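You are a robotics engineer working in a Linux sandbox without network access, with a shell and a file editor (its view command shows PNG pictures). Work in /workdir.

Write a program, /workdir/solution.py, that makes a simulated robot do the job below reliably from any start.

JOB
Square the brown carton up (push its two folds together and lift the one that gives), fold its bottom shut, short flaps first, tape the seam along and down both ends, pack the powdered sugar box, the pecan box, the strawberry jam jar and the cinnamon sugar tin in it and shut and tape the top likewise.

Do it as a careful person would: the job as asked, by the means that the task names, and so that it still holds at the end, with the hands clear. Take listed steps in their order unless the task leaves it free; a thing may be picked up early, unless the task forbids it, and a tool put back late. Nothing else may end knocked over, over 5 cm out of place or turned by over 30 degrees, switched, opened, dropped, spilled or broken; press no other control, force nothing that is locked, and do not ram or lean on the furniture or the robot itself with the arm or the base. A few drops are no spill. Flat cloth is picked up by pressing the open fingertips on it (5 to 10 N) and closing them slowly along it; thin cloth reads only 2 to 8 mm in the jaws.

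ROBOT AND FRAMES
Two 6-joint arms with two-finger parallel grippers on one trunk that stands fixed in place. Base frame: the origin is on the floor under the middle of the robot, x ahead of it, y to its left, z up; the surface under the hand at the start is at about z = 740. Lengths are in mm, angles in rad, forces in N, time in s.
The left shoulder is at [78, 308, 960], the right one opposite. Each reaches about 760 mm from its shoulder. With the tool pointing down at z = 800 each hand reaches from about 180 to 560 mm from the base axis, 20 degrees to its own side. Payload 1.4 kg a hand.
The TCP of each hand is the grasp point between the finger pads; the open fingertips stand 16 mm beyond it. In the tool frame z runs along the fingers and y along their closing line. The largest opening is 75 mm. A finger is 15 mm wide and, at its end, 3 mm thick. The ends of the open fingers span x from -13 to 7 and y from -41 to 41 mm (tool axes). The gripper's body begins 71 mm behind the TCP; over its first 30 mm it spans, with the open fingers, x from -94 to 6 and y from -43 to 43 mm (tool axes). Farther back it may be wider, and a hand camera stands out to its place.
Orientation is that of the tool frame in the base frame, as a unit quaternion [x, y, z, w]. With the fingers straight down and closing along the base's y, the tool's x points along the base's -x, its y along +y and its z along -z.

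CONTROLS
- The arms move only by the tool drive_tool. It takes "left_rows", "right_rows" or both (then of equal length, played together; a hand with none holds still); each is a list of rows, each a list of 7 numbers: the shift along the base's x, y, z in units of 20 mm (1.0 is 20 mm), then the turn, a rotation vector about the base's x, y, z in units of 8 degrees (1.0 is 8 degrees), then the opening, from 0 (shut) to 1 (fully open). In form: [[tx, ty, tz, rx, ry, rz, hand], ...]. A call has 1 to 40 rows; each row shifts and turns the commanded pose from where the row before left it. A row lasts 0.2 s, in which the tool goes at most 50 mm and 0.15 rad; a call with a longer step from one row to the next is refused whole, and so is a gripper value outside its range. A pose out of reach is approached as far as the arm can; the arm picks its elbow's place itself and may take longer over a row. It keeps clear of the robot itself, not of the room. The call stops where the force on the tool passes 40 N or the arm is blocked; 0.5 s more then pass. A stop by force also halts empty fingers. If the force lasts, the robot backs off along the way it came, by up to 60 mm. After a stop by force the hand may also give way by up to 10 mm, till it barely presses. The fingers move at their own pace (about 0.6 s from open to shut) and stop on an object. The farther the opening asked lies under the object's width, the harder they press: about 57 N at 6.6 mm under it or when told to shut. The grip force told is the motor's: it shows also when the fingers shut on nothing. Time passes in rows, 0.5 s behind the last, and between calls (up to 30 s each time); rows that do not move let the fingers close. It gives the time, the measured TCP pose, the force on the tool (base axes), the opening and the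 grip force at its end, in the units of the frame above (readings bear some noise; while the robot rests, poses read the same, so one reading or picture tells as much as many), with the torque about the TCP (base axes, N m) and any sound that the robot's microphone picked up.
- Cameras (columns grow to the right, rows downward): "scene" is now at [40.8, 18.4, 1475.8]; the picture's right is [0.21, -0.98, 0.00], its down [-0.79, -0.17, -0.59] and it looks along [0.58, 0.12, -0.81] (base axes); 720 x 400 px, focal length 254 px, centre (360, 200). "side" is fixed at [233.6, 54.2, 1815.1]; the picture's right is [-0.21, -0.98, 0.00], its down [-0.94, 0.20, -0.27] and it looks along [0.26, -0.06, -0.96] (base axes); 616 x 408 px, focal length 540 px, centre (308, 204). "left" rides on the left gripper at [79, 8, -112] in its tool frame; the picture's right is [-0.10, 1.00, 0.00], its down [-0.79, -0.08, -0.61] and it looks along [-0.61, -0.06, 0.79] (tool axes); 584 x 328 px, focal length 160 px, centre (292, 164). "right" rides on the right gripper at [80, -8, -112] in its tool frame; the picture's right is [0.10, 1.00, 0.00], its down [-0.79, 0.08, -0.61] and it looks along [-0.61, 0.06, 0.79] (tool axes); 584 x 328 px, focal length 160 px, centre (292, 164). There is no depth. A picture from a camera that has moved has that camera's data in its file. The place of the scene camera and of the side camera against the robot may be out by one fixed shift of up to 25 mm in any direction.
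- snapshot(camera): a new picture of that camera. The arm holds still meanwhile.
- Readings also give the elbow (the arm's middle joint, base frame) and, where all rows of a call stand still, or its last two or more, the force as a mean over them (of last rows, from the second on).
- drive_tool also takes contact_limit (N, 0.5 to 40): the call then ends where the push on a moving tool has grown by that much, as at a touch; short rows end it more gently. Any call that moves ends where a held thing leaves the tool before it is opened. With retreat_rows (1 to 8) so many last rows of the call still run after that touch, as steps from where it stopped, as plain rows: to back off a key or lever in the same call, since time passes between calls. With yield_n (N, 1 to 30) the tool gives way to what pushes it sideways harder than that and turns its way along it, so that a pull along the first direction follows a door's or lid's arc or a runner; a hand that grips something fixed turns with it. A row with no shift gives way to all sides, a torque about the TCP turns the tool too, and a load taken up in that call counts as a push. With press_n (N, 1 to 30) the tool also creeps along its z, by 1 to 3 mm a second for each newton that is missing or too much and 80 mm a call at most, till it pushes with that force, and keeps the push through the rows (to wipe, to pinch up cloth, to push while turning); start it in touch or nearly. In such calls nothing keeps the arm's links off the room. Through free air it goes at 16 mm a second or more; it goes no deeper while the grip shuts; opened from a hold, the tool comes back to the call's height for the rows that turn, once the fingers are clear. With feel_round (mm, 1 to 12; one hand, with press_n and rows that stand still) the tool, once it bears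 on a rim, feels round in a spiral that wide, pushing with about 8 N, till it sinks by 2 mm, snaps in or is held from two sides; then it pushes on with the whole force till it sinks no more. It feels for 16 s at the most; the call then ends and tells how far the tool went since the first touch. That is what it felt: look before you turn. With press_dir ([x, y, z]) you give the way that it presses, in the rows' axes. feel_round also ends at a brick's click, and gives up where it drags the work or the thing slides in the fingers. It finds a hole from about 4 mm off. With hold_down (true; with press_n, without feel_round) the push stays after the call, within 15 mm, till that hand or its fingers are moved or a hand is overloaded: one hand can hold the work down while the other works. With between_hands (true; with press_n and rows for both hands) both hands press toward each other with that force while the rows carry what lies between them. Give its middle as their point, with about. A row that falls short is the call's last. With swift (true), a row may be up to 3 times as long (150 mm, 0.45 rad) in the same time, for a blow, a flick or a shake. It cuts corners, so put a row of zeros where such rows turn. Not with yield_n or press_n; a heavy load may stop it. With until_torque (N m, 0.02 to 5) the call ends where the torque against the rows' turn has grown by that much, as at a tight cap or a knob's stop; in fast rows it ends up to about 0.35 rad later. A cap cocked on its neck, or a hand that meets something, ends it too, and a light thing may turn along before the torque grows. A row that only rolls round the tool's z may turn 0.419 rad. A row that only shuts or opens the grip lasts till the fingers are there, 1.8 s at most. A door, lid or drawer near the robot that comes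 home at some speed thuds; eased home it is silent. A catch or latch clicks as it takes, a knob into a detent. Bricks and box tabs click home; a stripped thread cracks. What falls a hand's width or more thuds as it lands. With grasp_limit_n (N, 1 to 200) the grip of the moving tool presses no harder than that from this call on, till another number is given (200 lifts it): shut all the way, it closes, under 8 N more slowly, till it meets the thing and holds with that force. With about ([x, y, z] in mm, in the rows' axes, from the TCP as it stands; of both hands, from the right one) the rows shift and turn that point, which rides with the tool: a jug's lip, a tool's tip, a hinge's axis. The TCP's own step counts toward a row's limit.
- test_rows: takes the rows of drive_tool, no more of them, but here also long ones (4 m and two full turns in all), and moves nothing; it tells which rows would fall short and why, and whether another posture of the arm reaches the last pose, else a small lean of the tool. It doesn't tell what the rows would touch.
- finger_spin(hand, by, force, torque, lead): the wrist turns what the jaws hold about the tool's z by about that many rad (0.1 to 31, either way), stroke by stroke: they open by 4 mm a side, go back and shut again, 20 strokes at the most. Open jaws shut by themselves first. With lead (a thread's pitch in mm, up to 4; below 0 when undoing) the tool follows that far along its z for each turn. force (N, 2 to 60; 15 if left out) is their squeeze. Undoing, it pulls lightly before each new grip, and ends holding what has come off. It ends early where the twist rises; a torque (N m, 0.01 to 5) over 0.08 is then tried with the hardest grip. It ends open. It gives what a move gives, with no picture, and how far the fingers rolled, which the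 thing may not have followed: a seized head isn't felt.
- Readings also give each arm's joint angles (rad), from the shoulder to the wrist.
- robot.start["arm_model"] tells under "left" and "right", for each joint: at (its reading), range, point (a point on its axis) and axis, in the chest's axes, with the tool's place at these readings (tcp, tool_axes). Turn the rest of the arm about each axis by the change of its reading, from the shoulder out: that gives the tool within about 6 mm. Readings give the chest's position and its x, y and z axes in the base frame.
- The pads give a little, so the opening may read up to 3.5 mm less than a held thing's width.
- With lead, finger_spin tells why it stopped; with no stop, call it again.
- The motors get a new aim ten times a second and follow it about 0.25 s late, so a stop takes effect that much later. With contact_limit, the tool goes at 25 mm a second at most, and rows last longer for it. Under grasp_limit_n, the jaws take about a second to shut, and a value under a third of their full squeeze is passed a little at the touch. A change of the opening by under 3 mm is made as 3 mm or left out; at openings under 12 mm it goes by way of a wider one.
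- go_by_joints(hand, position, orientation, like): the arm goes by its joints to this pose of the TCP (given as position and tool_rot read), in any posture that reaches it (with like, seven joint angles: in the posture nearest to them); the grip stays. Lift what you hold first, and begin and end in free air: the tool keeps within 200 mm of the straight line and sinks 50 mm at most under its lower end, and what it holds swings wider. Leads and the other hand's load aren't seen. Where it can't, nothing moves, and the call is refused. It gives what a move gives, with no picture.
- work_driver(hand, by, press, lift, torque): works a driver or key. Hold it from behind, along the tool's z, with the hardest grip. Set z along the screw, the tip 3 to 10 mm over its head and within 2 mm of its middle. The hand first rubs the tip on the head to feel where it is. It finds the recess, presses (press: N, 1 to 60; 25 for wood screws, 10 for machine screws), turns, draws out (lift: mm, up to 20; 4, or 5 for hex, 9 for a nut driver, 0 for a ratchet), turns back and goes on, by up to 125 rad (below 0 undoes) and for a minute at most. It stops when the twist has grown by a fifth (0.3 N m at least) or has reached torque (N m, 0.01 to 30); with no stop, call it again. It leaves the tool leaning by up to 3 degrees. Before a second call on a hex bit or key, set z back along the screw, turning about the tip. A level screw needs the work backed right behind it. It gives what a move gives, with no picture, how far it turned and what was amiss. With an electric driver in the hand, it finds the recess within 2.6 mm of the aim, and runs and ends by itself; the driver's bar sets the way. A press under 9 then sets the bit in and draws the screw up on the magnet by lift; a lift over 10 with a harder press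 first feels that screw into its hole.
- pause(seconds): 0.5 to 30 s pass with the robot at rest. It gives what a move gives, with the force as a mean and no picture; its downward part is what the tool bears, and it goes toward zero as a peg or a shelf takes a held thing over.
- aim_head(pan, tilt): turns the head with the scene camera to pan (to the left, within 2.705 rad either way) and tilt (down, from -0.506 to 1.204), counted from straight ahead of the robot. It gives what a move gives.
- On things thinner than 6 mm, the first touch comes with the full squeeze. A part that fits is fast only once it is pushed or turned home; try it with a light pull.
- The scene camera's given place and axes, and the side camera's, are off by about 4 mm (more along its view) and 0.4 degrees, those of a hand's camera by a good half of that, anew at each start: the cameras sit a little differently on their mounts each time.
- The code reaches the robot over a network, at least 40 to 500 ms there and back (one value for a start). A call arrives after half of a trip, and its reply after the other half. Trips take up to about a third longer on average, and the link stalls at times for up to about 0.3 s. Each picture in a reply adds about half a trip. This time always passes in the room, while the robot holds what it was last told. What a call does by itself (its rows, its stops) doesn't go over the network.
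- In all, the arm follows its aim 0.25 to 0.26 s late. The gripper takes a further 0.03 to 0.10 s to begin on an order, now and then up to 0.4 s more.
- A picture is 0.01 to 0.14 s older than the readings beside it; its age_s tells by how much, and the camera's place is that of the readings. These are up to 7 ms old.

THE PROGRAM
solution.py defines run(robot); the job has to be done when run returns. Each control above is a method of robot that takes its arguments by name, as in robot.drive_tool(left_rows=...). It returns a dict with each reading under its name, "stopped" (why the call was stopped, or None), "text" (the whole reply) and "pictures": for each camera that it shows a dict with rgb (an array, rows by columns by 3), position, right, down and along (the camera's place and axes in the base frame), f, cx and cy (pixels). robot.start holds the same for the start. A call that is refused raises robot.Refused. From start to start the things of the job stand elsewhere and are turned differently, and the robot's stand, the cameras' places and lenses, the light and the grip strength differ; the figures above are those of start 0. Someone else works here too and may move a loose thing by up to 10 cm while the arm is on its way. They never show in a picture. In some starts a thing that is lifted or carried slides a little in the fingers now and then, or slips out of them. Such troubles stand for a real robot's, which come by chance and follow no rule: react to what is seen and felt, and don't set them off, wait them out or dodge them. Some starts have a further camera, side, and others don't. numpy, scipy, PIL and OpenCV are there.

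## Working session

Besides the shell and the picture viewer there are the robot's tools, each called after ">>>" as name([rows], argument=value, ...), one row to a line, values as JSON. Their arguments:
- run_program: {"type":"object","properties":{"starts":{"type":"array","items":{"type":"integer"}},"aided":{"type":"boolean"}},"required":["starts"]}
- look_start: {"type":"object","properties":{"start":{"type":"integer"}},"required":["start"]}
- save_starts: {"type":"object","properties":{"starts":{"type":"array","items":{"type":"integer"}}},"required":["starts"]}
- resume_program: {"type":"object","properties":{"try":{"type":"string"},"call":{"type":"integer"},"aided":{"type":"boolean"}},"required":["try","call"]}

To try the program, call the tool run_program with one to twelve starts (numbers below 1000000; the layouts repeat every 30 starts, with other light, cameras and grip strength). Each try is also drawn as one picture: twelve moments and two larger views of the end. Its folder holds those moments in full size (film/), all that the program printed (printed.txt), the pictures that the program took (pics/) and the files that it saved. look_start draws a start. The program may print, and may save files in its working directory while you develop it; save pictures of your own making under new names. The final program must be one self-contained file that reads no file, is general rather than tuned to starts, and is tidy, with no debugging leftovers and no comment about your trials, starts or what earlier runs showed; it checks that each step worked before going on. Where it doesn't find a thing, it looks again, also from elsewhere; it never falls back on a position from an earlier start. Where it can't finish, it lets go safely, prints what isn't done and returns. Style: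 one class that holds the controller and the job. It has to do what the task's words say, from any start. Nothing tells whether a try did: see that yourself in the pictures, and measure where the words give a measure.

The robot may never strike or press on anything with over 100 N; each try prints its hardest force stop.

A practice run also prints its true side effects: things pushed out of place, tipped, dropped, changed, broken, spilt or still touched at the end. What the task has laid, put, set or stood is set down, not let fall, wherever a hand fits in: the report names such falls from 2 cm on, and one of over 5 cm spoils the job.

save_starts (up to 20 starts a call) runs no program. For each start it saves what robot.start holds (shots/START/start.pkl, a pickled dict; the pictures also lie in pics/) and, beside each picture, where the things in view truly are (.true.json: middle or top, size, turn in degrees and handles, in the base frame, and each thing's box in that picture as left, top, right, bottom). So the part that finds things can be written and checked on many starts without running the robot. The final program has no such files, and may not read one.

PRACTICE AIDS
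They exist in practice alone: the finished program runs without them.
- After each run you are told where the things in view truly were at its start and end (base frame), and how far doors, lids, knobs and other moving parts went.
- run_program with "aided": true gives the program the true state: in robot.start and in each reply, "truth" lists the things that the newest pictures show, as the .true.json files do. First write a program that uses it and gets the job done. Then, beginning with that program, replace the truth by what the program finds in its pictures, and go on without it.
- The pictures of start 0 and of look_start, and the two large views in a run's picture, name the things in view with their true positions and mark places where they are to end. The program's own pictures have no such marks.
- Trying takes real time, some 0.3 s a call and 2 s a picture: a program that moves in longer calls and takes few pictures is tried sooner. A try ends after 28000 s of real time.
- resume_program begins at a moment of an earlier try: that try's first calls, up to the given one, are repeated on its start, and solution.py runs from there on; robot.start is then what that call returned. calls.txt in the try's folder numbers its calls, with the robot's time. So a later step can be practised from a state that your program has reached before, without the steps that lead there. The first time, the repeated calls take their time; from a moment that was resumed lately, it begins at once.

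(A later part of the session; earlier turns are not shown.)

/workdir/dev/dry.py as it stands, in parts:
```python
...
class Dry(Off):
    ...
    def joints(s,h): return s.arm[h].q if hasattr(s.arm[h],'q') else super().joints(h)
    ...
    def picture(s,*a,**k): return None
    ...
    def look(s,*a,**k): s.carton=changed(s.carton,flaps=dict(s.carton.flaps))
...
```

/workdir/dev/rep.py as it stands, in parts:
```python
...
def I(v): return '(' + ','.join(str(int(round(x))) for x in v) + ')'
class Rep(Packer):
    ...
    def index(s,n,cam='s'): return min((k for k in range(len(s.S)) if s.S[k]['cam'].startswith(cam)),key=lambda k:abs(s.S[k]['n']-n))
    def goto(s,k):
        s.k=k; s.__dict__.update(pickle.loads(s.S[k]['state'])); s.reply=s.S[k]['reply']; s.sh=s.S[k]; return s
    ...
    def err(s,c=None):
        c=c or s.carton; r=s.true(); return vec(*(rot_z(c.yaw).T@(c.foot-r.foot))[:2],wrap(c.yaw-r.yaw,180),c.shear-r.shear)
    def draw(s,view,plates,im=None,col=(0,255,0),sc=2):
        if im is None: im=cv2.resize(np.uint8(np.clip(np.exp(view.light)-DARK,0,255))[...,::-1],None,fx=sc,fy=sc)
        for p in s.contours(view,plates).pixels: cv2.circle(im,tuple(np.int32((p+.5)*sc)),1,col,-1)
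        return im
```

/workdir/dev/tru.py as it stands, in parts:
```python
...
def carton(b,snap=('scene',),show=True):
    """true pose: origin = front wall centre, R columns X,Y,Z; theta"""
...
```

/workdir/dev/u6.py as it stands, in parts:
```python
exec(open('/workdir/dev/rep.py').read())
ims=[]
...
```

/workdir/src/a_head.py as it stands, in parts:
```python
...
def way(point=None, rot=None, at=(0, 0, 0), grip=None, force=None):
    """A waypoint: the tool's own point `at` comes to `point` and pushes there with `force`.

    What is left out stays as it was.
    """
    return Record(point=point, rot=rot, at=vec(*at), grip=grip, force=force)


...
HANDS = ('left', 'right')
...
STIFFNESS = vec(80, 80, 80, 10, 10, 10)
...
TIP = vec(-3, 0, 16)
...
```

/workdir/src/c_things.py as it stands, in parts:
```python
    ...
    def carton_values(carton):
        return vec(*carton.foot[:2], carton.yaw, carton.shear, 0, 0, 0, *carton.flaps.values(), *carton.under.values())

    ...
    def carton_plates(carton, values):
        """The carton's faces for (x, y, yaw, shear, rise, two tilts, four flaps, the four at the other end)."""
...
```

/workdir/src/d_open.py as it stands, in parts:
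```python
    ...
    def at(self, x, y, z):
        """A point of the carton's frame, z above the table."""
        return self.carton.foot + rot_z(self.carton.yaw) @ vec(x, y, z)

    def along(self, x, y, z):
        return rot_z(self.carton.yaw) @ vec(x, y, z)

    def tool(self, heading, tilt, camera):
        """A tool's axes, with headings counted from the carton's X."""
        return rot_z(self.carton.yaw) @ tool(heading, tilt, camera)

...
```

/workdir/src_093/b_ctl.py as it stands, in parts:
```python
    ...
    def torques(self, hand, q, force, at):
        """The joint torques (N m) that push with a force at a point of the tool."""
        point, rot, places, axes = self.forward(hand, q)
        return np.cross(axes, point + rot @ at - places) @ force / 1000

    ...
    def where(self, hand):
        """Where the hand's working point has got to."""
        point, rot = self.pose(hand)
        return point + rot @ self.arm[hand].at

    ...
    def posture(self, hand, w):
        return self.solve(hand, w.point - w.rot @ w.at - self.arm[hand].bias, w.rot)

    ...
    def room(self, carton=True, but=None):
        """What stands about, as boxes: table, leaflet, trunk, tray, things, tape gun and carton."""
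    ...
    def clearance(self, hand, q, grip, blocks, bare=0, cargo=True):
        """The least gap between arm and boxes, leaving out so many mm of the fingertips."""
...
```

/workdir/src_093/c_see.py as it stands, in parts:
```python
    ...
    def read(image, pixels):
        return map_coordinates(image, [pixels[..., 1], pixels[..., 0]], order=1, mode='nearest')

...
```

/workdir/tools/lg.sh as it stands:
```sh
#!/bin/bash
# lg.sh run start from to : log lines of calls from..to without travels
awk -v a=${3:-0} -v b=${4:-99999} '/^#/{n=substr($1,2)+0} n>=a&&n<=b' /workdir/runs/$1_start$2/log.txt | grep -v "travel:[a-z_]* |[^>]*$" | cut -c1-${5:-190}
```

```bash
cd /workdir; tools/lg.sh 094 54 0 210 200 | cut -c1-185 | grep -v "settle" | head -110
```

```text
== find the things 0 (call 0)
#1 survey:4 l(301,389,971) e(0,0,1) F(0,0,-1) w75 | c 449,-319,6 yaw -92 th 2 
#2 survey:4 r(309,-244,971) e(-2,0,1) F(0,0,0) w75 | c 449,-319,6 yaw -92 th 2 
#3 survey:5 l(331,440,991) e(1,0,1) F(0,0,0) w75 r(397,-541,960) e(-3,-1,0) F(0,0,1) w75 | c 449,-319,6 yaw -92 th 2 
  #5 find s tape  0.69 (25,-20,1,2)
== lay the tape gun ready 0 (call 5)
  #8 find r tape  0.33 (27,-1,1,0)
#9 take_gun:6 r(331,12,68) e(-2,0,-1) F(0,0,0) w75 | c 449,-319,6 yaw -92 th 2 
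  #13 find r tape  0.62 (6,-2,1,-2)
#14 take_gun:9 r(338,-6,28) e(1,-1,-1) F(0,0,0) w75 | c 449,-319,6 yaw -92 th 2 
#15 take_gun:12 r(339,-6,29) e(2,0,0) F(0,0,0) w22 | c 449,-319,6 yaw -92 th 2 
#16 take_gun:19 r(340,-2,62) e(5,6,9) F(-1,-1,0) w22 R(350,218,64) | c 449,-319,6 yaw -92 th 2 
#17 set_gun:5 r(373,5,30) e(0,1,-1) F(0,-1,1) w22 R(322,220,32) | c 449,-319,6 yaw -92 th 2 
#19 set_gun:7 r(379,11,29) e(5,7,8) F(0,-1,0) w22 R(326,225,33) | c 449,-319,6 yaw -92 th 2 
#20 set_gun:10 r(378,6,29) e(4,1,0) F(-1,-1,1) w22 | c 449,-319,6 yaw -92 th 2 
#21 set_gun:11 r(373,2,26) e(0,-3,-3) F(0,0,2) w75 | c 449,-319,6 yaw -92 th 2 
#22 set_gun:12 r(364,-4,140) e(0,0,1) F(0,-1,2) w75 | c 449,-319,6 yaw -92 th 2 
  #24 look s68 err(9,16,0,4) 
== square the carton up 0 (call 24)
   choose_backstop -5 None
   choose_backstop -5 None
   choose_backstop -5 None
   choose_backstop -7 None
   choose_backstop -4 None
   choose_backstop -4 None
   choose_backstop -7 None
   choose_backstop -7 None
   choose_backstop -7 None
   choose_backstop -7 None
   choose_backstop -1 None
   choose_pinch -11 (37, -50, 20)
   choose_pinch 2 (25, -15, 20)
   choose_backstop -7 None
   choose_backstop -2 None
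  #31 look s69 l46 r66 l(-56,-23,46)d(0,0,0) r(155,-11,58)d(6,10,12) err(8,13,-1,3) 
  #38 look s68 l68 r62 l(-53,-10,42)d(0,13,-4) r(151,-25,45)d(-1,-3,-2) err(7,11,-1,2) 
  #45 look s67 l66 r66 l(-56,-24,44)d(0,1,-1) r(151,-24,47)d(1,1,0) err(7,11,-1,2) 
#46 slide_flat:14 l(-27,-69,13) e(1,5,7) F(-1,-1,-3) w0 r(179,-62,20) e(2,12,14) F(1,-1,-14) w0 | c 408,-342,6 yaw -91 th 2 
#47 let_go:slide_flat l(-58,-19,62) e(-4,1,-1) F(-1,-1,2) w0 r(151,-13,71) e(0,0,1) F(0,0,-3) w0 | c 408,-342,6 yaw -91 th 2 
  #50 look s66 err(5,8,0,2) 
   choose_backstop 1 None
   choose_pinch -11 (37, -50, 20)
   choose_pinch -2 (25, -15, 20)
   choose_backstop -4 None
   choose_backstop -7 None
   choose_backstop -11 None
   choose_backstop 1 None
  #58 look s63 l68 r72 l(-116,0,53)d(4,0,-1) r(258,2,70)d(-3,1,2) err(5,7,0,2) 
  #64 look s65 l67 r69 l(-120,0,20)d(2,0,-2) r(258,-1,38)d(-2,0,1) err(5,8,0,1) 
#66 skim:2 l(-122,-1,0) e(-2,-1,3) F(1,1,-3) w0 r(265,2,18) e(4,2,7) F(0,0,-3) w10 | c 408,-342,6 yaw -90 th 2 
#67 skim:4 l(-105,1,2) e(-5,1,2) F(2,1,-6) w0 r(242,0,18) e(6,0,-1) F(-2,1,-6) w11 | c 408,-340,6 yaw -90 th 2 
#68 carry:2 l(-78,-18,15) e(22,-18,14) F(1,1,-1) w0 r(185,-12,24) e(-55,-12,10) F(-2,-1,-2) w11 | c 407,-292,6 yaw -94 th 2 
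#69 carry:2 l(-46,-21,44) e(54,-21,44) F(2,0,-2) w0 r(98,-40,63) e(-86,-28,26) F(-1,0,-1) w11 | c 410,-238,6 yaw -105 th 2 
#70 carry:2 l(-78,-17,9) e(22,-17,8) F(-1,0,-1) w0 r(140,-24,31) e(-44,-13,7) F(1,-1,1) w11 | c 410,-238,6 yaw -105 th 2 
#71 let_go:push_folds l(-97,-19,60) e(2,-2,1) F(0,0,0) w0 r(180,-24,77) e(-1,0,1) F(0,0,0) w11 | c 410,-238,6 yaw -105 th 2 
  #74 look s48 err(141,13,0,0) 
== square the carton up 1 (call 74)
   choose_backstop -7 None
   choose_pinch -5 (25, -15, 20)
   choose_backstop -7 None
   choose_backstop -5 None
   choose_backstop 3 None
   choose_pinch -5 (25, -15, 20)
   choose_backstop -7 None
   choose_backstop 4 None
   choose_pinch -11 (37, -50, 20)
   choose_pinch 4 (25, -15, 20)
   choose_backstop -2 None
   choose_backstop -7 None
   choose_backstop 6 None
   choose_pinch -11 (37, -50, 20)
   choose_pinch 4 (25, -15, 20)
   choose_backstop -7 None
  #83 look s57 l53 r30 l(-58,-26,39)d(-1,-1,-4) r(148,-21,46)d(0,0,0) err(142,13,0,-1) 
#85 slide_flat:14 l(4,-32,12) e(4,5,6) F(0,0,-5) w0 r(187,-30,7) e(-18,6,1) F(4,-1,-7) w0 | c 410,-238,7 yaw -105 th 2 up[-4,0,100] 
#86 let_go:slide_flat l(-54,-18,64) e(-3,2,2) F(-1,-1,2) w0 r(132,-19,58) e(0,0,0) F(0,0,0) w0 | c 410,-238,6 yaw -105 th 2 
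  #89 look s48 err(142,14,0,-1) 
   choose_backstop -7 None
   choose_pinch -4 (25, -15, 20)
   choose_backstop -7 None
   choose_backstop -6 None
   choose_backstop 3 None
   choose_pinch -4 (25, -15, 20)
   choose_backstop -7 None
   choose_backstop 5 None
   choose_pinch -11 (37, -50, 20)
   choose_pinch 5 (25, -15, 20)
   choose_backstop -2 None
   choose_backstop -7 None
   choose_backstop 7 None
   choose_pinch -11 (37, -50, 20)
   choose_pinch 5 (25, -15, 20)
   choose_backstop -7 None
  #97 look s57 l49 r35 l(-54,-23,48)d(0,0,0) r(150,-23,46)d(0,0,0) err(141,12,0,-2) 
#98 slide_flat:14 l(6,-34,14) e(6,2,8) F(0,1,-6) w0 r(190,-30,7) e(-15,6,1) F(3,-1,-7) w0 | c 410,-239,7 yaw -105 th 2 up[-4,0,100] 
#99 let_go:slide_flat l(-48,-24,65) e(0,-1,1) F(0,1,-1) w0 r(135,-18,57) e(0,0,0) F(0,0,1) w0 | c 411,-238,6 yaw -105 th 2 
  #102 look s49 err(142,14,0,-1) 
   choose_backstop -7 None
   choose_pinch -4 (25, -15, 20)
   choose_backstop -7 None
   choose_backstop -6 None
   choose_backstop 3 None
   choose_pinch -4 (25, -15, 20)
   choose_backstop -7 None
   choose_backstop 5 None
   choose_pinch -11 (37, -50, 20)
   choose_pinch 5 (25, -15, 20)
   choose_backstop -2 None
   choose_backstop -7 None
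   choose_backstop 7 None
```

```bash
cd /workdir; python3 tools/pn.py 2 1 - 094_54#4s 094_54#62s 094_54#63l 094_54#64r 094_54#74s 094_54#200s 2>&1 | tail -3
```

```text
(no output)
```

View /workdir/view/a.png

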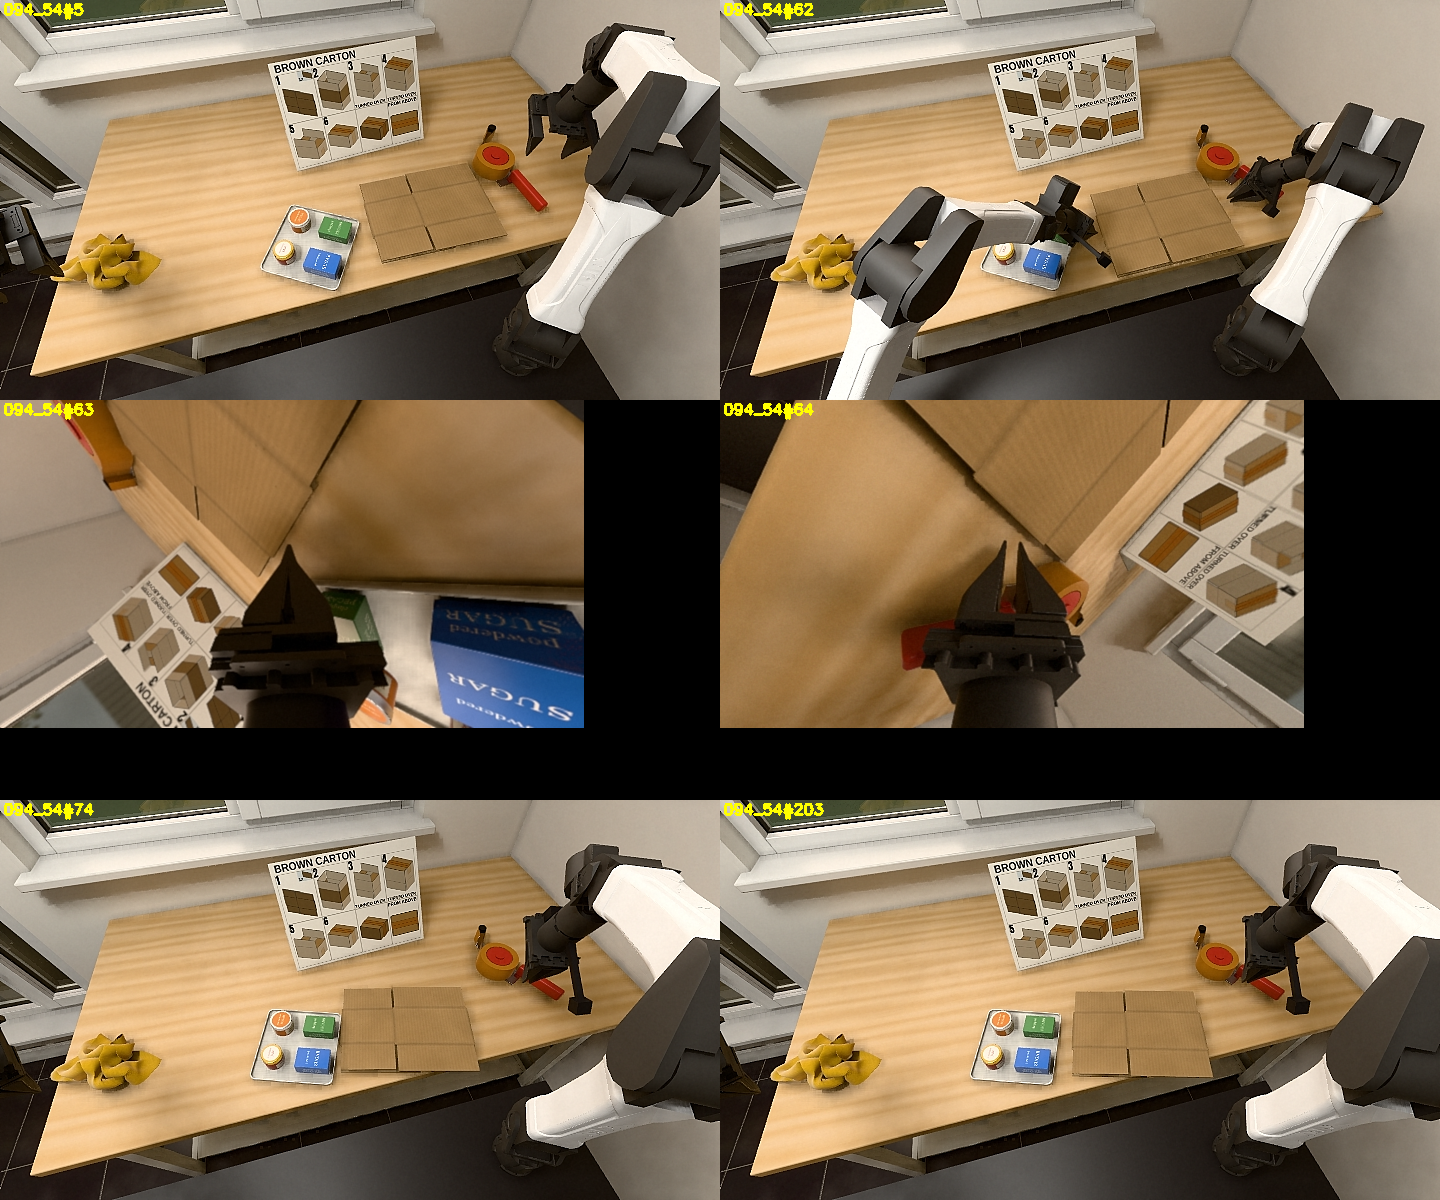

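```bash
cd /workdir; grep -h "skim:[24]\|carry:2" runs/09[234]_start*/log.txt -H | sed 's/runs\///; s/\/log.txt//; s/_start/_/' | awk '/skim:2/{n=0} {n++} n<=4' | cut -c1-150 | head -90
```

```text
092_30:#62 skim:2 l(-120,-3,0) e(0,-3,3) F(0,1,-2) w0 r(262,1,9) e(0,1,5) F(0,0,-3) w11 | c 421,-309,6 yaw -101 th 2 
092_30:#63 skim:4 l(-105,-1,-1) e(-5,-1,-1) F(1,1,-4) w0 r(241,0,8) e(5,0,0) F(-2,1,-6) w11 | c 421,-309,6 yaw -101 th 2 
092_30:#64 carry:2 l(-102,-1,2) e(-2,-1,2) F(8,1,-6) w0 r(236,-2,9) e(-4,-2,2) F(-9,0,-1) w11 | c 421,-309,6 yaw -101 th 2 
092_30:#65 carry:2 l(-101,1,5) e(0,1,5) F(14,0,-6) w0 r(230,-2,31) e(-3,-1,1) F(-17,0,-2) w10 | c 420,-307,16 yaw -101 th 10 
092_33:#57 skim:2 l(-122,0,1) e(-2,0,4) F(0,0,-2) w0 r(261,-1,12) e(-1,-1,4) F(0,0,-2) w11 | c 512,-210,6 yaw -103 th 2 
092_33:#58 skim:4 l(-103,0,0) e(-3,0,-1) F(0,0,-3) w0 r(239,-1,11) e(4,-1,-1) F(-1,1,-5) w11 | c 512,-211,6 yaw -103 th 2 
092_33:#59 carry:2 l(-98,-2,1) e(2,-2,0) F(6,0,-4) w0 r(235,-2,14) e(-5,-2,3) F(-9,0,-1) w10 | c 512,-211,6 yaw -103 th 2 
092_33:#60 carry:2 l(-103,1,3) e(-3,1,2) F(14,0,-5) w0 r(222,-12,32) e(-11,-10,2) F(-17,1,-1) w10 | c 512,-202,15 yaw -106 th 9 
092_46:#79 skim:2 l(-119,-5,-5) e(1,-5,-2) F(-1,0,-2) w0 r(261,-2,11) e(-1,-2,3) F(0,0,-2) w11 | c 442,-222,6 yaw -101 th 2 
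092_46:#80 skim:4 l(-103,1,-5) e(-3,1,0) F(1,0,-4) w0 r(240,-1,10) e(4,-1,-1) F(-1,1,-5) w11 | c 442,-222,6 yaw -101 th 2 
092_46:#81 carry:2 l(-100,1,-3) e(0,1,2) F(7,0,-5) w0 r(235,-2,12) e(-5,-2,1) F(-8,-1,1) w11 | c 442,-221,6 yaw -101 th 2 
092_46:#82 carry:2 l(-100,3,-1) e(0,3,4) F(13,0,-5) w0 r(227,-3,32) e(-6,0,4) F(-18,0,-1) w10 | c 444,-218,16 yaw -101 th 10 
092_51:#66 skim:2 l(-122,-4,-1) e(-2,-4,2) F(1,1,-3) w0 r(263,0,14) e(1,0,7) F(-1,1,-4) w11 | c 438,-273,6 yaw -100 th 2 
092_51:#67 skim:4 l(-104,0,-2) e(-4,0,-1) F(1,0,-4) w0 r(242,-1,14) e(6,-1,0) F(-2,1,-6) w11 | c 438,-273,6 yaw -100 th 2 
092_51:#68 carry:2 l(-101,-1,0) e(-1,-1,2) F(8,0,-6) w0 r(234,-3,15) e(-6,-3,5) F(-10,1,-3) w11 | c 438,-272,6 yaw -100 th 2 
092_51:#69 carry:2 l(-100,1,2) e(0,1,4) F(14,0,-6) w0 r(226,-6,34) e(-5,-3,2) F(-17,1,-3) w10 | c 438,-269,15 yaw -100 th 9 
092_56:#73 skim:2 l(-122,-3,0) e(-2,-2,3) F(1,1,-2) w0 r(263,0,9) e(2,0,3) F(0,0,-3) w11 | c 398,-324,6 yaw -101 th 2 
092_56:#74 skim:4 l(-108,1,1) e(-8,1,1) F(2,0,-5) w0 r(244,1,9) e(8,1,0) F(-2,1,-7) w11 | c 398,-324,6 yaw -101 th 2 
092_56:#75 carry:2 l(-104,0,3) e(-4,0,3) F(8,1,-6) w0 r(239,0,10) e(-1,0,1) F(-10,0,-2) w10 | c 398,-324,6 yaw -101 th 2 
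092_56:#76 carry:2 l(-102,1,6) e(-2,1,6) F(14,1,-6) w0 r(234,-1,30) e(-3,-1,2) F(-17,0,-2) w10 | c 398,-323,16 yaw -101 th 10 
093_32:#37 skim:2 l(-120,-2,-1) e(0,-2,2) F(-1,-1,-1) w0 r(262,-2,9) e(1,-2,3) F(0,1,-3) w11 | c 402,-340,6 yaw -99 th 2 
093_32:#38 skim:4 l(-107,0,-1) e(-7,0,0) F(2,1,-6) w0 r(242,-1,8) e(6,-1,-1) F(-1,1,-4) w11 | c 403,-340,6 yaw -99 th 2 
093_32:#39 carry:2 l(-103,0,2) e(-3,0,2) F(9,2,-7) w0 r(236,0,10) e(-4,0,1) F(-9,-1,0) w11 | c 403,-339,6 yaw -99 th 2 
093_32:#40 carry:2 l(-101,0,5) e(-1,0,6) F(15,1,-7) w0 r(230,1,30) e(-3,0,1) F(-14,0,0) w11 | c 404,-338,16 yaw -99 th 10 
093_38:#98 skim:2 l(-120,0,-1) e(0,0,1) F(0,0,-2) w0 r(265,1,11) e(3,1,5) F(0,1,-4) w11 | c 442,-362,6 yaw -88 th 2 
093_38:#99 skim:4 l(-103,0,-2) e(-3,0,-1) F(1,0,-4) w0 r(240,-3,10) e(4,-3,-1) F(-1,1,-5) w11 | c 442,-363,6 yaw -88 th 2 
093_38:#100 carry:2 l(-100,0,1) e(0,0,2) F(8,0,-6) w0 r(234,-1,12) e(-6,-1,3) F(-9,0,-1) w11 | c 443,-362,6 yaw -89 th 2 
093_38:#101 carry:2 l(-99,1,4) e(1,1,5) F(14,0,-6) w0 r(229,1,33) e(-3,2,3) F(-14,0,-1) w10 | c 443,-361,16 yaw -89 th 10 
093_38:#145 skim:2 l(-122,-2,3) e(-2,-2,6) F(2,1,-3) w0 | c 444,-324,65 yaw -90 th 61 
093_38:#146 skim:4 l(-104,0,3) e(-2,0,0) F(1,0,-4) w0 | c 444,-327,65 yaw -90 th 62 
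093_38:#148 carry:2 l(-104,0,3) e(-1,0,0) F(4,0,-6) w0 r(139,-2,142) e(-25,-2,15) F(-1,0,-3) w11 | c 445,-310,72 yaw -90 th 76 
093_38:#149 carry:2 l(-104,0,3) e(-1,0,-1) F(3,0,-6) w0 r(68,-16,139) e(-2,-14,-18) F(-2,0,-4) w11 | c 441,-277,71 yaw -93 th 108 
093_39:#91 skim:2 l(-118,0,-2) e(2,0,1) F(0,0,-2) w0 r(263,0,15) e(2,0,7) F(0,1,-4) w11 | c 409,-407,6 yaw -105 th 2 
093_39:#92 skim:4 l(-108,4,-4) e(-8,4,-2) F(2,1,-5) w0 r(244,-1,14) e(9,-1,-1) F(-2,1,-7) w11 | c 409,-407,6 yaw -105 th 2 
093_39:#93 carry:2 l(-103,2,0) e(-3,2,2) F(9,1,-6) w0 r(239,-1,16) e(-1,-1,6) F(-11,1,-3) w10 | c 410,-407,6 yaw -105 th 2 
093_39:#94 carry:2 l(-107,1,5) e(-7,2,7) F(16,1,-5) w0 r(226,-9,37) e(-11,-7,4) F(-16,1,-2) w10 | c 409,-397,16 yaw -106 th 10 
093_44:#73 skim:2 l(-120,-2,0) e(0,-2,3) F(1,1,-3) w0 r(261,-2,11) e(-1,-2,2) F(0,0,-2) w11 | c 415,-230,6 yaw -107 th 2 
093_44:#74 skim:4 l(-108,2,0) e(-8,2,0) F(3,1,-6) w0 r(243,1,11) e(7,1,-1) F(-3,0,-7) w11 | c 417,-229,6 yaw -107 th 2 
093_44:#75 carry:2 l(-104,1,2) e(-4,1,2) F(9,1,-7) w0 r(239,-1,13) e(0,-1,1) F(-10,0,-2) w10 | c 417,-230,6 yaw -107 th 2 
093_44:#76 carry:2 l(-101,1,3) e(-1,1,3) F(14,1,-6) w0 r(235,-3,29) e(-2,-2,1) F(-18,0,1) w10 | c 416,-228,13 yaw -107 th 8 
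093_47:#75 skim:2 l(-119,-3,-4) e(1,-3,-1) F(0,0,-2) w0 r(262,-1,9) e(0,-1,2) F(0,1,-3) w11 | c 480,-315,6 yaw -99 th 2 
093_47:#76 skim:4 l(-103,-1,-3) e(-3,-1,1) F(0,0,-4) w0 r(243,-1,8) e(7,-1,-1) F(-2,1,-6) w11 | c 480,-315,6 yaw -99 th 2 
093_47:#77 carry:2 l(-99,-2,-2) e(1,-2,2) F(7,0,-5) w0 r(235,-2,10) e(-4,-2,0) F(-9,0,-1) w10 | c 480,-314,6 yaw -99 th 2 
093_47:#78 carry:2 l(-97,-1,2) e(3,-1,6) F(13,0,-5) w0 r(230,-3,28) e(-4,-1,0) F(-16,0,-1) w10 | c 480,-313,15 yaw -99 th 9 
094_41:#50 skim:2 l(-121,-1,-1) e(-1,-1,2) F(0,0,-2) w0 r(264,-5,8) e(2,-5,-7) F(-1,1,-1) w8 | c 445,-280,6 yaw -90 th 2 
094_41:#51 skim:4 l(-105,1,0) e(-5,1,0) F(1,0,-4) w0 r(237,-5,1) e(1,-5,-7) F(0,0,-1) w8 | c 445,-284,7 yaw -91 th 2 up[-4,0,100] 
094_41:#52 carry:2 l(-80,-21,5) e(20,-21,6) F(-1,0,1) w0 r(181,-24,19) e(-58,-23,1) F(-1,0,-1) w8 | c 442,-303,7 yaw -84 th 2 up[-4,0,100] 
094_41:#53 carry:2 l(-51,-28,30) e(49,-28,31) F(1,0,-1) w0 r(97,-60,46) e(-82,-36,17) F(-1,0,-1) w8 | c 441,-307,6 yaw -83 th 2 
094_41:#106 skim:2 l(-122,1,0) e(-2,1,3) F(1,0,-3) w0 r(266,1,1) e(4,1,-8) F(0,0,1) w11 | c 407,-264,6 yaw -102 th 2 
094_41:#107 skim:4 l(-104,2,1) e(-4,2,0) F(1,0,-4) w0 r(238,-1,-1) e(2,-1,-2) F(0,0,-3) w11 | c 407,-264,6 yaw -102 th 2 
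094_41:#108 carry:2 l(-84,-4,3) e(16,-4,2) F(2,-1,-2) w0 r(196,-15,28) e(-44,-15,17) F(-2,0,-2) w11 | c 404,-279,6 yaw -100 th 2 
094_41:#109 carry:2 l(-27,-28,27) e(73,-28,26) F(0,0,-1) w0 r(113,-39,89) e(-81,-23,45) F(0,0,-1) w11 | c 398,-309,6 yaw -96 th 2 
094_41:#151 skim:2 l(-122,-2,-4) e(-2,-2,-1) F(1,0,-2) w0 r(263,-5,1) e(1,-5,-7) F(0,0,1) w8 | c 400,-287,6 yaw -96 th 2 
094_41:#152 skim:4 l(-105,1,-4) e(-5,1,0) F(1,0,-4) w0 r(241,-7,-10) e(5,-7,-10) F(-1,0,0) w8 | c 400,-289,6 yaw -97 th 2 
094_41:#153 carry:2 l(-102,0,-1) e(-1,0,3) F(8,0,-6) w0 r(231,-4,10) e(-8,-4,0) F(-8,-1,1) w8 | c 402,-288,15 yaw -96 th 2 up[5,0,100] 
094_41:#154 carry:2 l(-98,-2,2) e(2,-1,5) F(18,0,-5) w0 r(222,-3,33) e(-7,1,5) F(-17,-1,-3) w9 | c 403,-285,26 yaw -96 th 18 
094_54:#66 skim:2 l(-122,-1,0) e(-2,-1,3) F(1,1,-3) w0 r(265,2,18) e(4,2,7) F(0,0,-3) w10 | c 408,-342,6 yaw -90 th 2 
094_54:#67 skim:4 l(-105,1,2) e(-5,1,2) F(2,1,-6) w0 r(242,0,18) e(6,0,-1) F(-2,1,-6) w11 | c 408,-340,6 yaw -90 th 2 
094_54:#68 carry:2 l(-78,-18,15) e(22,-18,14) F(1,1,-1) w0 r(185,-12,24) e(-55,-12,10) F(-2,-1,-2) w11 | c 407,-292,6 yaw -94 th 2 
094_54:#69 carry:2 l(-46,-21,44) e(54,-21,44) F(2,0,-2) w0 r(98,-40,63) e(-86,-28,26) F(-1,0,-1) w11 | c 410,-238,6 yaw -105 th 2 
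094_54:#130 skim:2 l(-119,1,8) e(1,1,11) F(0,0,-2) w0 r(264,1,15) e(2,1,14) F(0,1,-5) w11 | c 411,-239,6 yaw -105 th 2 
094_54:#131 skim:4 l(-103,-1,8) e(-3,-1,0) F(1,0,-4) w0 r(244,0,15) e(8,0,0) F(-2,1,-7) w11 | c 411,-239,6 yaw -105 th 2 
094_54:#132 carry:2 l(-75,-21,11) e(25,-21,3) F(0,0,-1) w0 r(193,-12,20) e(-47,-12,16) F(-4,-1,-4) w11 | c 396,-253,6 yaw -105 th 2 
094_54:#133 carry:2 l(-21,-42,48) e(79,-41,41) F(0,0,0) w0 r(107,-41,80) e(-84,-28,37) F(-2,0,-1) w11 | c 396,-253,6 yaw -105 th 2 
094_54:#195 skim:2 l(-119,-2,6) e(1,-2,9) F(1,1,-3) w0 r(265,0,13) e(3,0,12) F(-1,0,-5) w8 | c 400,-251,6 yaw -106 th 2 
094_54:#196 skim:4 l(-101,0,7) e(-1,1,1) F(2,1,-5) w0 r(244,0,13) e(8,1,0) F(-2,0,-7) w8 | c 400,-251,6 yaw -106 th 2 
094_54:#197 carry:2 l(-75,-16,11) e(25,-16,5) F(2,1,-3) w0 r(193,-6,23) e(-47,-6,18) F(-3,-1,-3) w8 | c 383,-266,6 yaw -106 th 2 
094_54:#198 carry:2 l(-18,-35,51) e(82,-35,45) F(1,0,-1) w0 r(108,-26,87) e(-83,-20,41) F(-3,-1,-2) w8 | c 383,-266,6 yaw -106 th 2 
094_54:#221 skim:2 l(-120,1,7) e(0,1,10) F(1,1,-3) w0 r(262,-1,17) e(0,0,14) F(-1,0,-6) w15 | c 391,-266,6 yaw -106 th 2 
094_54:#222 skim:4 l(-102,0,8) e(-2,0,1) F(0,0,-3) w0 r(245,0,18) e(9,0,0) F(-3,0,-8) w15 | c 391,-266,6 yaw -106 th 2 
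094_54:#223 carry:2 l(-77,-19,11) e(23,-19,4) F(0,0,-1) w0 r(197,-5,29) e(-43,-5,22) F(-5,-2,-6) w15 | c 379,-276,6 yaw -106 th 2 
094_54:#224 carry:2 l(-24,-45,43) e(76,-45,36) F(-1,0,0) w0 r(111,-24,91) e(-84,-19,42) F(-2,-1,-2) w15 | c 379,-276,6 yaw -106 th 2 
094_54:#291 skim:2 l(-119,1,7) e(1,1,10) F(1,1,-3) w0 r(259,-5,15) e(-3,-5,13) F(0,1,-5) w10 | c 383,-276,6 yaw -106 th 2 
094_54:#292 skim:4 l(-101,0,8) e(-1,0,1) F(1,1,-5) w0 r(244,0,15) e(8,0,0) F(-3,0,-8) w11 | c 383,-276,6 yaw -106 th 2 
094_54:#293 carry:2 l(-71,-25,11) e(29,-25,4) F(0,1,-1) w0 r(194,-5,24) e(-46,-5,19) F(-4,-2,-4) w11 | c 365,-289,6 yaw -108 th 2 
094_54:#294 carry:2 l(-37,-36,34) e(63,-36,27) F(1,1,-1) w0 r(112,-21,85) e(-80,-16,39) F(-3,-2,-3) w11 | c 365,-289,6 yaw -108 th 2 
094_54:#336 skim:2 l(-117,3,7) e(3,3,10) F(1,1,-3) w0 r(265,2,15) e(3,2,8) F(0,0,-4) w11 | c 400,-274,6 yaw -101 th 2 
094_54:#337 skim:4 l(-101,2,7) e(-1,2,-1) F(1,0,-4) w0 r(246,0,15) e(11,0,-1) F(-3,1,-8) w11 | c 400,-274,6 yaw -101 th 2 
094_54:#338 carry:2 l(-77,-18,12) e(23,-18,4) F(1,0,-1) w0 r(193,-10,24) e(-47,-10,14) F(-4,0,-4) w11 | c 397,-278,6 yaw -101 th 2 
094_54:#339 carry:2 l(-22,-43,57) e(78,-43,50) F(0,0,-1) w0 r(106,-32,78) e(-85,-23,37) F(-4,-1,-3) w11 | c 397,-278,6 yaw -101 th 2 
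094_54:#359 skim:2 l(-117,3,7) e(3,3,10) F(0,0,-2) w0 r(261,-2,13) e(0,-2,6) F(0,1,-3) w8 | c 403,-277,6 yaw -102 th 2 
094_54:#360 skim:4 l(-102,2,8) e(-2,3,1) F(1,0,-4) w0 r(245,1,12) e(9,1,-1) F(-2,2,-7) w8 | c 403,-277,6 yaw -102 th 2 
094_54:#361 carry:2 l(-87,-12,11) e(13,-12,4) F(3,0,-2) w0 r(218,-4,15) e(-22,-4,5) F(-8,0,-4) w8 | c 398,-282,6 yaw -101 th 2   >>stopped in row 6 (r
094_54:#461 skim:2 l(-122,-4,-7) e(-2,-4,-4) F(0,1,-2) w0 r(265,-5,16) e(3,-5,11) F(-2,1,-7) w15 | c 381,-393,6 yaw -108 th 2 
094_54:#462 skim:4 l(-106,3,-6) e(-6,3,0) F(2,1,-5) w0 r(260,-4,14) e(24,-4,-2) F(-7,1,-10) w15 | c 381,-393,6 yaw -108 th 2 
094_54:#463 carry:2 l(-102,2,-3) e(-2,2,3) F(9,1,-7) w0 r(253,-2,18) e(13,-2,10) F(-14,2,-7) w15 | c 380,-394,6 yaw -108 th 2   >>stopped in row 5 (ri
094_62:#57 skim:2 l(-122,-2,3) e(-2,-2,6) F(2,1,-4) w0 r(262,-1,17) e(1,-1,4) F(0,1,-3) w15 | c 396,-327,6 yaw -87 th 2 
094_62:#58 skim:4 l(-105,0,3) e(-5,0,0) F(2,0,-5) w0 r(238,-3,16) e(3,-3,-1) F(-1,1,-6) w15 | c 396,-327,6 yaw -87 th 2 
094_62:#59 carry:2 l(-102,0,5) e(-2,0,2) F(9,1,-7) w0 r(232,-3,18) e(-7,-3,2) F(-9,0,-1) w15 | c 396,-326,6 yaw -87 th 2 
094_62:#60 carry:2 l(-100,0,8) e(0,0,5) F(14,1,-7) w0 r(228,-3,32) e(-3,0,2) F(-14,1,-3) w14 | c 396,-325,13 yaw -87 th 8 
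```

```bash
cd /workdir; cat > dev/v1.py <<'E'
exec(open('/workdir/dev/rep.py').read())
P=Rep('094_54'); P.goto(P.index(62,'s'))
print(P.carton.foot,P.carton.yaw,[(t.name[:5],I(t.foot),round(t.yaw)) for t in P.things+[P.tray]], P.arm['left'].offset.round(1), P.edge)
print({k:(I(v['centre']),round(v.get('yaw',0))) for k,v in P.sh['truth'].items() if 'wall' not in k and 'flap' not in k})
print('now', P.joints('left').round(0))
self=P
blocks = self.room(carton=False)[1:]
for tilt,(heading,side) in product((44,38,50),((20,-90),(35,-90),(5,-90),(50,-90),(-10,90),(-25,90),(20,90),(35,90))):
    ws=[way(self.at(x, 0, 0), self.tool(heading, tilt, heading + side), TIP, 0, self.along(push, 0, -5)) for x, push in ((-120, 0), (-104, 18))]
    q,m=P.posture('left',ws[1]); led=q-P.arm['left'].offset+np.degrees(P.torques('left',q,ws[1].force,TIP)/STIFFNESS)
    print(tilt,heading,side,round(m),I(q),I(led),[round(P.clearance('left',P.posture('left',w)[0],0,blocks,25)) for w in ws])
E
python3 dev/v1.py
```

```text
[ 416. -276.  740.] -90.23716608285523 [('powde', '(369,-11,744)', -30), ('pecan', '(455,-61,744)', -29), ('straw', '(419,75,744)', 0), ('cinna', '(506,26,744)', 0), ('tray', '(435,5,740)', -30)] [ 1.  1. -1. -1. -0.  4.] 288.0Traceback (most recent call last):
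  File "/workdir/dev/v1.py", line 4, in <module>
    print({k:(I(v['centre']),round(v.get('yaw',0))) for k,v in P.sh['truth'].items() if 'wall' not in k and 'flap' not in k})
                ~^^^^^^^^^^
KeyError: 'centre'
```

```bash
cd /workdir; tools/lg.sh 094 41 0 200 200 | grep -v "choose_\|let_go\|settle" | cut -c1-150 | grep "look\|==\|find\|skim:2\|fold_short\|slide"
```

```text
== find the things 0 (call 0)
  #4 find s tape  0.67 (11,-23,0,1)
== lay the tape gun ready 0 (call 4)
  #9 find r tape  0.43 (4,4,-3,-4)
  #13 find r tape  0.39 (-13,7,-1,-7)
  #26 look s64 err(11,6,-1,4) 
== square the carton up 0 (call 26)
  #35 look s63 l61 r62 l(-114,5,65)d(6,5,8) r(271,-9,63)d(10,-7,-10) err(9,6,-1,3) 
  #41 look s64 l63 r59 l(-119,1,56)d(0,1,1) r(264,-4,71)d(2,-2,-3) err(9,6,-1,3) 
  #49 look s65 l69 r57 l(-119,0,19)d(1,1,-2) r(262,0,42)d(1,0,2) err(8,7,-1,2) 
#50 skim:2 l(-121,-1,-1) e(-1,-1,2) F(0,0,-2) w0 r(264,-5,8) e(2,-5,-7) F(-1,1,-1) w8 | c 445,-280,6 yaw -90 th 2 
  #58 look s64 err(9,5,-1,2) 
== square the carton up 1 (call 58)
  #67 look s60 l71 r35 l(-55,-26,41)d(4,1,-5) r(147,-24,46)d(0,0,0) err(11,6,-2,2) 
#69 slide_flat:14 l(-83,-2,13) e(2,5,7) F(1,0,-6) w0 r(114,-58,11) e(2,5,4) F(0,0,-8) w0 | c 428,-286,6 yaw -100 th 2 
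  #73 look s69 err(8,8,-1,2) 
  #82 look s68 l57 r41 l(-53,-23,46)d(5,1,2) r(148,-24,46)d(0,0,0) err(10,8,-1,1) 
#84 slide_flat:14 l(-71,-49,15) e(4,5,9) F(2,2,-9) w0 r(130,-50,10) e(0,5,4) F(0,0,-8) w0 | c 407,-264,6 yaw -102 th 2 
  #88 look s69 err(7,7,-1,2) 
  #97 look s70 l65 r53 l(-120,-5,52)d(4,0,2) r(256,5,65)d(-6,0,-2) err(7,6,0,1) 
  #105 look s70 l64 r54 l(-121,1,20)d(-1,0,0) r(262,0,33)d(-1,-1,-3) err(7,6,0,1) 
#106 skim:2 l(-122,1,0) e(-2,1,3) F(1,0,-3) w0 r(266,1,1) e(4,1,-8) F(0,0,1) w11 | c 407,-264,6 yaw -102 th 2 
  #114 look s60 err(7,8,-1,1) 
== square the carton up 2 (call 114)
  #123 look s66 l56 r41 l(-54,-28,46)d(3,0,-1) r(146,-25,46)d(0,0,0) err(10,10,-2,1) 
#124 slide_flat:14 l(-76,-29,14) e(4,-1,8) F(1,2,-8) w0 r(125,-26,10) e(0,2,4) F(0,0,-4) w0 | c 400,-287,6 yaw -96 th 2 
  #128 look s57 err(7,7,-1,1) 
  #136 look s60 l62 r60 l(-122,0,52)d(-1,-1,-1) r(263,-5,58)d(1,-5,-8) err(7,7,-1,1) 
  #143 look s59 l61 r57 l(-119,0,52)d(1,1,0) r(260,-5,60)d(0,-3,-5) err(7,7,-1,1) 
  #150 look s59 l65 r60 l(-120,0,22)d(0,0,-1) r(261,0,33)d(1,0,1) err(7,7,-1,1) 
#151 skim:2 l(-122,-2,-4) e(-2,-2,-1) F(1,0,-2) w0 r(263,-5,1) e(1,-5,-7) F(0,0,1) w8 | c 400,-287,6 yaw -96 th 2 
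  #163 look s62 err(5,5,-1,0) 
== stand the carton up 0 (call 163)
  #171 look s61 l60 l(-66,-153,179)d(-1,-6,-3) err(4,6,-1,0) 
  #177 look s62 err(13,3,0,-1) 
  #182 look s59 err(12,2,0,-1) 
  #186 look s61 err(11,1,0,-1) 
  #190 look s64 err(12,1,0,-1) 
== fold the short bottom flaps 0 (call 190)
  #195 look s61 r32 r(-118,-28,272)d(0,0,0) err(12,1,0,-1) 
#196 fold_short:4 r(-119,-27,239) e(-1,3,2) F(0,0,-1) w75 | c 435,-223,126 yaw -59 th 85 
#197 fold_short:6 r(-94,-34,232) e(-6,-4,0) F(3,0,-3) w75 | c 435,-223,126 yaw -59 th 85 lB=12
#198 fold_short:6 r(-51,-36,201) e(6,-6,-7) F(1,0,-4) w75 | c 438,-221,126 yaw -59 th 86 lB=58 bT=3
#199 fold_short:6 r(-42,-35,172) e(4,-5,-5) F(-1,0,-2) w75 | c 437,-222,126 yaw -59 th 87 lB=91
#200 fold_short:11 r(-101,-24,162) e(-22,6,35) F(5,1,-21) w27 | c 428,-195,140 yaw -61 th 87 up[16,-99,-1] lB=113 bT=6 fT=-4
```

```bash
cd /workdir; cat > dev/v2.py <<'E'
exec(open('/workdir/dev/rep.py').read())
for run in sys.argv[1:]:
    P=Rep(run); last=None; print(run)
    for k,sh in enumerate(P.S):
        st=pickle.loads(sh['state']); o=(I(st['scene_error']*(1,1,1,10,10,10)),)+tuple(I(st['arm'][h].offset*10) for h in HANDS)
        if o!=last and (k<60 and k%2==0 or k%25==0): print('  ',sh['n'],sh['who'][:18],*o); last=o
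E
python3 dev/v2.py 094_41 094_54 094_62 | cut -c1-130
```

```text
094_41
   4 glances:4 (0,0,0,0,0,0) (0,0,0,0,0,0) (0,0,0,0,0,0)
   40 line_up:push_folds (3,0,-10,0,-1,0) (-2,-2,-6,-11,0,11) (-4,3,1,-4,-27,-36)
   47 line_up:push_folds (2,0,-13,0,-2,0) (-2,-2,-7,-12,1,10) (-5,3,2,-3,-32,-36)
   65 line_up:slide_flat (2,0,-14,0,-3,0) (-2,1,-6,-17,3,13) (-6,2,2,-1,-30,-37)
   80 line_up:slide_flat (1,-1,-15,1,-3,0) (-2,6,-5,-27,1,17) (-6,2,2,-1,-30,-36)
   95 line_up:push_folds (0,-1,-15,1,-4,0) (-3,6,-6,-28,0,17) (-6,2,2,0,-30,-36)
   103 line_up:push_folds (1,0,-16,1,-4,0) (-3,5,-6,-26,0,16) (1,1,1,-1,-41,-28)
   114 square_up:10 (1,0,-16,0,-3,0) (-3,5,-7,-25,0,16) (1,3,2,-3,-39,-27)
   128 slide_flat:18 (1,0,-16,0,-3,0) (-4,6,-7,-27,0,16) (0,3,2,-3,-39,-27)
   141 line_up:push_folds (1,0,-17,0,-4,0) (-4,6,-6,-27,0,16) (-1,4,4,-4,-40,-28)
   149 line_up:push_folds (1,0,-17,1,-4,0) (-4,7,-7,-27,0,17) (-2,5,5,-5,-40,-28)
   163 square_up:10 (0,0,-18,1,-4,0) (-4,7,-8,-26,0,17) (-2,6,5,-4,-39,-28)
   177 stand_up:21 (1,-1,-16,1,-3,0) (-5,4,-2,-29,1,15) (-2,6,5,-4,-39,-29)
   203 fold_short:15 (0,-1,-17,1,-4,0) (-5,4,-2,-29,1,15) (-2,5,5,-4,-39,-28)
   208 line_up:fold_short (0,-1,-17,1,-4,0) (-5,4,-2,-29,1,15) (-2,5,5,-4,-39,-29)
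   217 fold_short:15 (0,0,-18,0,-5,0) (-5,4,-2,-29,1,15) (-2,5,5,-4,-39,-29)
   222 line_up:fold_short (0,0,-17,0,-4,0) (-5,4,-2,-29,0,15) (-2,5,5,-4,-39,-28)
   292 look_at:4 (2,0,-16,1,-3,-1) (-6,2,1,-32,1,15) (-2,5,5,-4,-39,-28)
094_54
   5 glances:4 (0,0,0,0,0,0) (0,0,0,0,0,0) (0,0,0,0,0,0)
   37 line_up:slide_flat (1,-1,-8,1,0,-1) (0,0,0,0,0,0) (-6,-7,-17,7,2,9)
   43 line_up:slide_flat (-2,0,-11,2,0,0) (7,7,-2,-17,-4,34) (-7,-4,-16,11,6,7)
   56 line_up:push_folds (-3,0,-11,2,-1,0) (8,8,-3,-15,-7,37) (-7,-3,-17,13,7,7)
   63 line_up:push_folds (-1,2,-12,1,0,-1) (6,10,-6,-14,-5,37) (-7,-3,-17,15,11,6)
   74 square_up:10 (1,3,-12,1,1,-2) (6,10,-7,-13,-4,38) (-7,-3,-17,16,13,4)
   89 slide_flat:18 (1,3,-12,0,2,-2) (6,12,-8,-11,-6,35) (-7,-3,-17,16,13,3)
   114 slide_flat:18 (2,3,-12,1,2,-2) (6,12,-8,-11,-6,35) (-7,-3,-17,16,13,3)
   157 line_up:slide_flat (2,3,-12,1,3,-2) (6,12,-8,-11,-5,35) (-7,-3,-17,16,13,3)
   172 line_up:slide_flat (3,3,-12,1,3,-2) (6,14,-10,-10,-5,34) (-7,-2,-17,16,13,3)
   203 square_up:10 (4,3,-13,0,4,-2) (6,14,-10,-10,-5,33) (-7,-2,-17,16,13,3)
   267 line_up:slide_flat (6,4,-14,0,5,-3) (6,15,-12,-7,-4,32) (-7,-1,-17,16,14,2)
   353 line_up:push_folds (6,4,-14,-1,5,-3) (6,15,-12,-7,-4,32) (-7,-1,-17,16,14,2)
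   452 line_up:push_folds (5,3,-14,0,4,-3) (5,15,-13,-5,-3,32) (-7,3,-24,20,14,-1)
094_62
   5 glances:4 (0,0,0,0,0,0) (0,0,0,0,0,0) (0,0,0,0,0,0)
   37 line_up:slide_flat (4,-2,-10,1,1,1) (0,2,-2,-16,-10,15) (-7,-7,-9,-5,-6,24)
   43 slide_flat:18 (3,-2,-10,1,0,1) (1,3,-3,-16,-13,17) (-7,-8,-9,-6,-6,24)
   53 line_up:push_folds (5,-1,-14,0,0,0) (0,5,-5,-17,-9,16) (-6,-8,-9,-5,-1,22)
   70 stand_up:5 (5,-1,-16,0,0,-1) (0,5,-5,-17,-6,15) (-5,-8,-10,-4,1,20)
   83 line_up:stand_up (6,2,-18,-2,0,-2) (0,5,-5,-17,-6,15) (-5,-9,-7,-6,0,20)
   89 line_up:stand_up (6,2,-18,-3,1,0) (1,6,-6,-12,-7,12) (-4,-9,-7,-6,-1,19)
   96 stand_up:21 (6,4,-18,-4,2,0) (2,6,-10,-4,-8,11) (-4,-9,-7,-5,-1,19)
   120 fold_short:15 (5,4,-18,-4,1,0) (2,6,-10,-5,-8,11) (-5,-10,-5,-7,0,17)
   133 fold_short:15 (6,4,-18,-3,1,-1) (2,6,-10,-5,-8,12) (-6,-10,-4,-9,1,17)
   141 line_up:take_ends (5,4,-17,-3,1,-1) (2,6,-9,-5,-8,12) (-6,-10,-3,-9,2,15)
   151 centre_open:8 (5,3,-17,-3,1,-1) (2,6,-9,-3,-7,12) (-7,-9,-3,-11,2,14)
   168 line_up:roll_long (5,3,-17,-2,1,-1) (2,5,-9,-3,-7,13) (-7,-9,-3,-11,2,14)
   180 fold_longs:16 (5,3,-17,-2,1,-1) (2,4,-7,-3,-7,12) (-7,-9,-3,-11,2,14)
   187 look_at:4 (5,3,-17,-2,1,-1) (2,5,-6,-6,-7,11) (-7,-9,-3,-11,2,14)
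   273 line_up:bring_to_s (6,4,-17,-2,1,-1) (2,5,-5,-7,-6,10) (-8,-8,-2,-13,3,13)
   339 check_hold:7 (6,4,-17,-2,2,-2) (2,5,-5,-7,-6,10) (-9,-8,-1,-13,4,13)
   444 glances:4 (6,3,-17,-1,2,-1) (2,5,-3,-8,-4,9) (-10,-5,-2,-16,4,12)
   569 look_at:4 (6,2,-17,-1,2,-1) (2,5,-4,-6,-4,9) (-11,-5,-3,-15,4,11)
   678 line_up:roll_long (6,3,-17,-1,1,-2) (2,4,-4,-5,-4,10) (-11,-6,-1,-17,3,11)
```

```bash
cd /workdir; cat > dev/v3.py <<'E'
exec(open('/workdir/dev/rep.py').read())
ims=[]
for a in sys.argv[1:]:
    run,n=a.split('#'); h={'r':'right','l':'left'}[n[-1]]; P=Rep(run); k=P.index(int(n[:-1]),h[0])
    while P.S[k]['cam']!='scene': k-=1
    P.goto(k); v0=P.picture(h); c=P.carton; im=P.draw(v0,P.carton_plates(c,P.carton_values(c)),col=(255,0,0),sc=1.2); w=P.where(h)
    P.look(h); c=P.carton; P.draw(P.views[h],P.carton_plates(c,P.carton_values(c)),im,(0,255,0),1.2); ims.append(im); print(a,I(P.where(h)-w),I(P.err()))
if len(ims)%2: ims.append(ims[-1]*0)
cv2.imwrite('view/a.png',np.vstack([np.hstack(ims[k:k+2]) for k in range(0,len(ims),2)]))
E
python3 dev/v3.py 094_41#35r 094_41#49r 094_41#67r 094_41#195r
```

```text
094_41#35r (-7,-11,-10) (9,6,-1,3)
094_41#49r (1,-1,2) (8,7,-1,2)
094_41#67r (0,0,0) (12,7,-2,2)
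094_41#195r (0,0,0) (12,1,0,-1)
```

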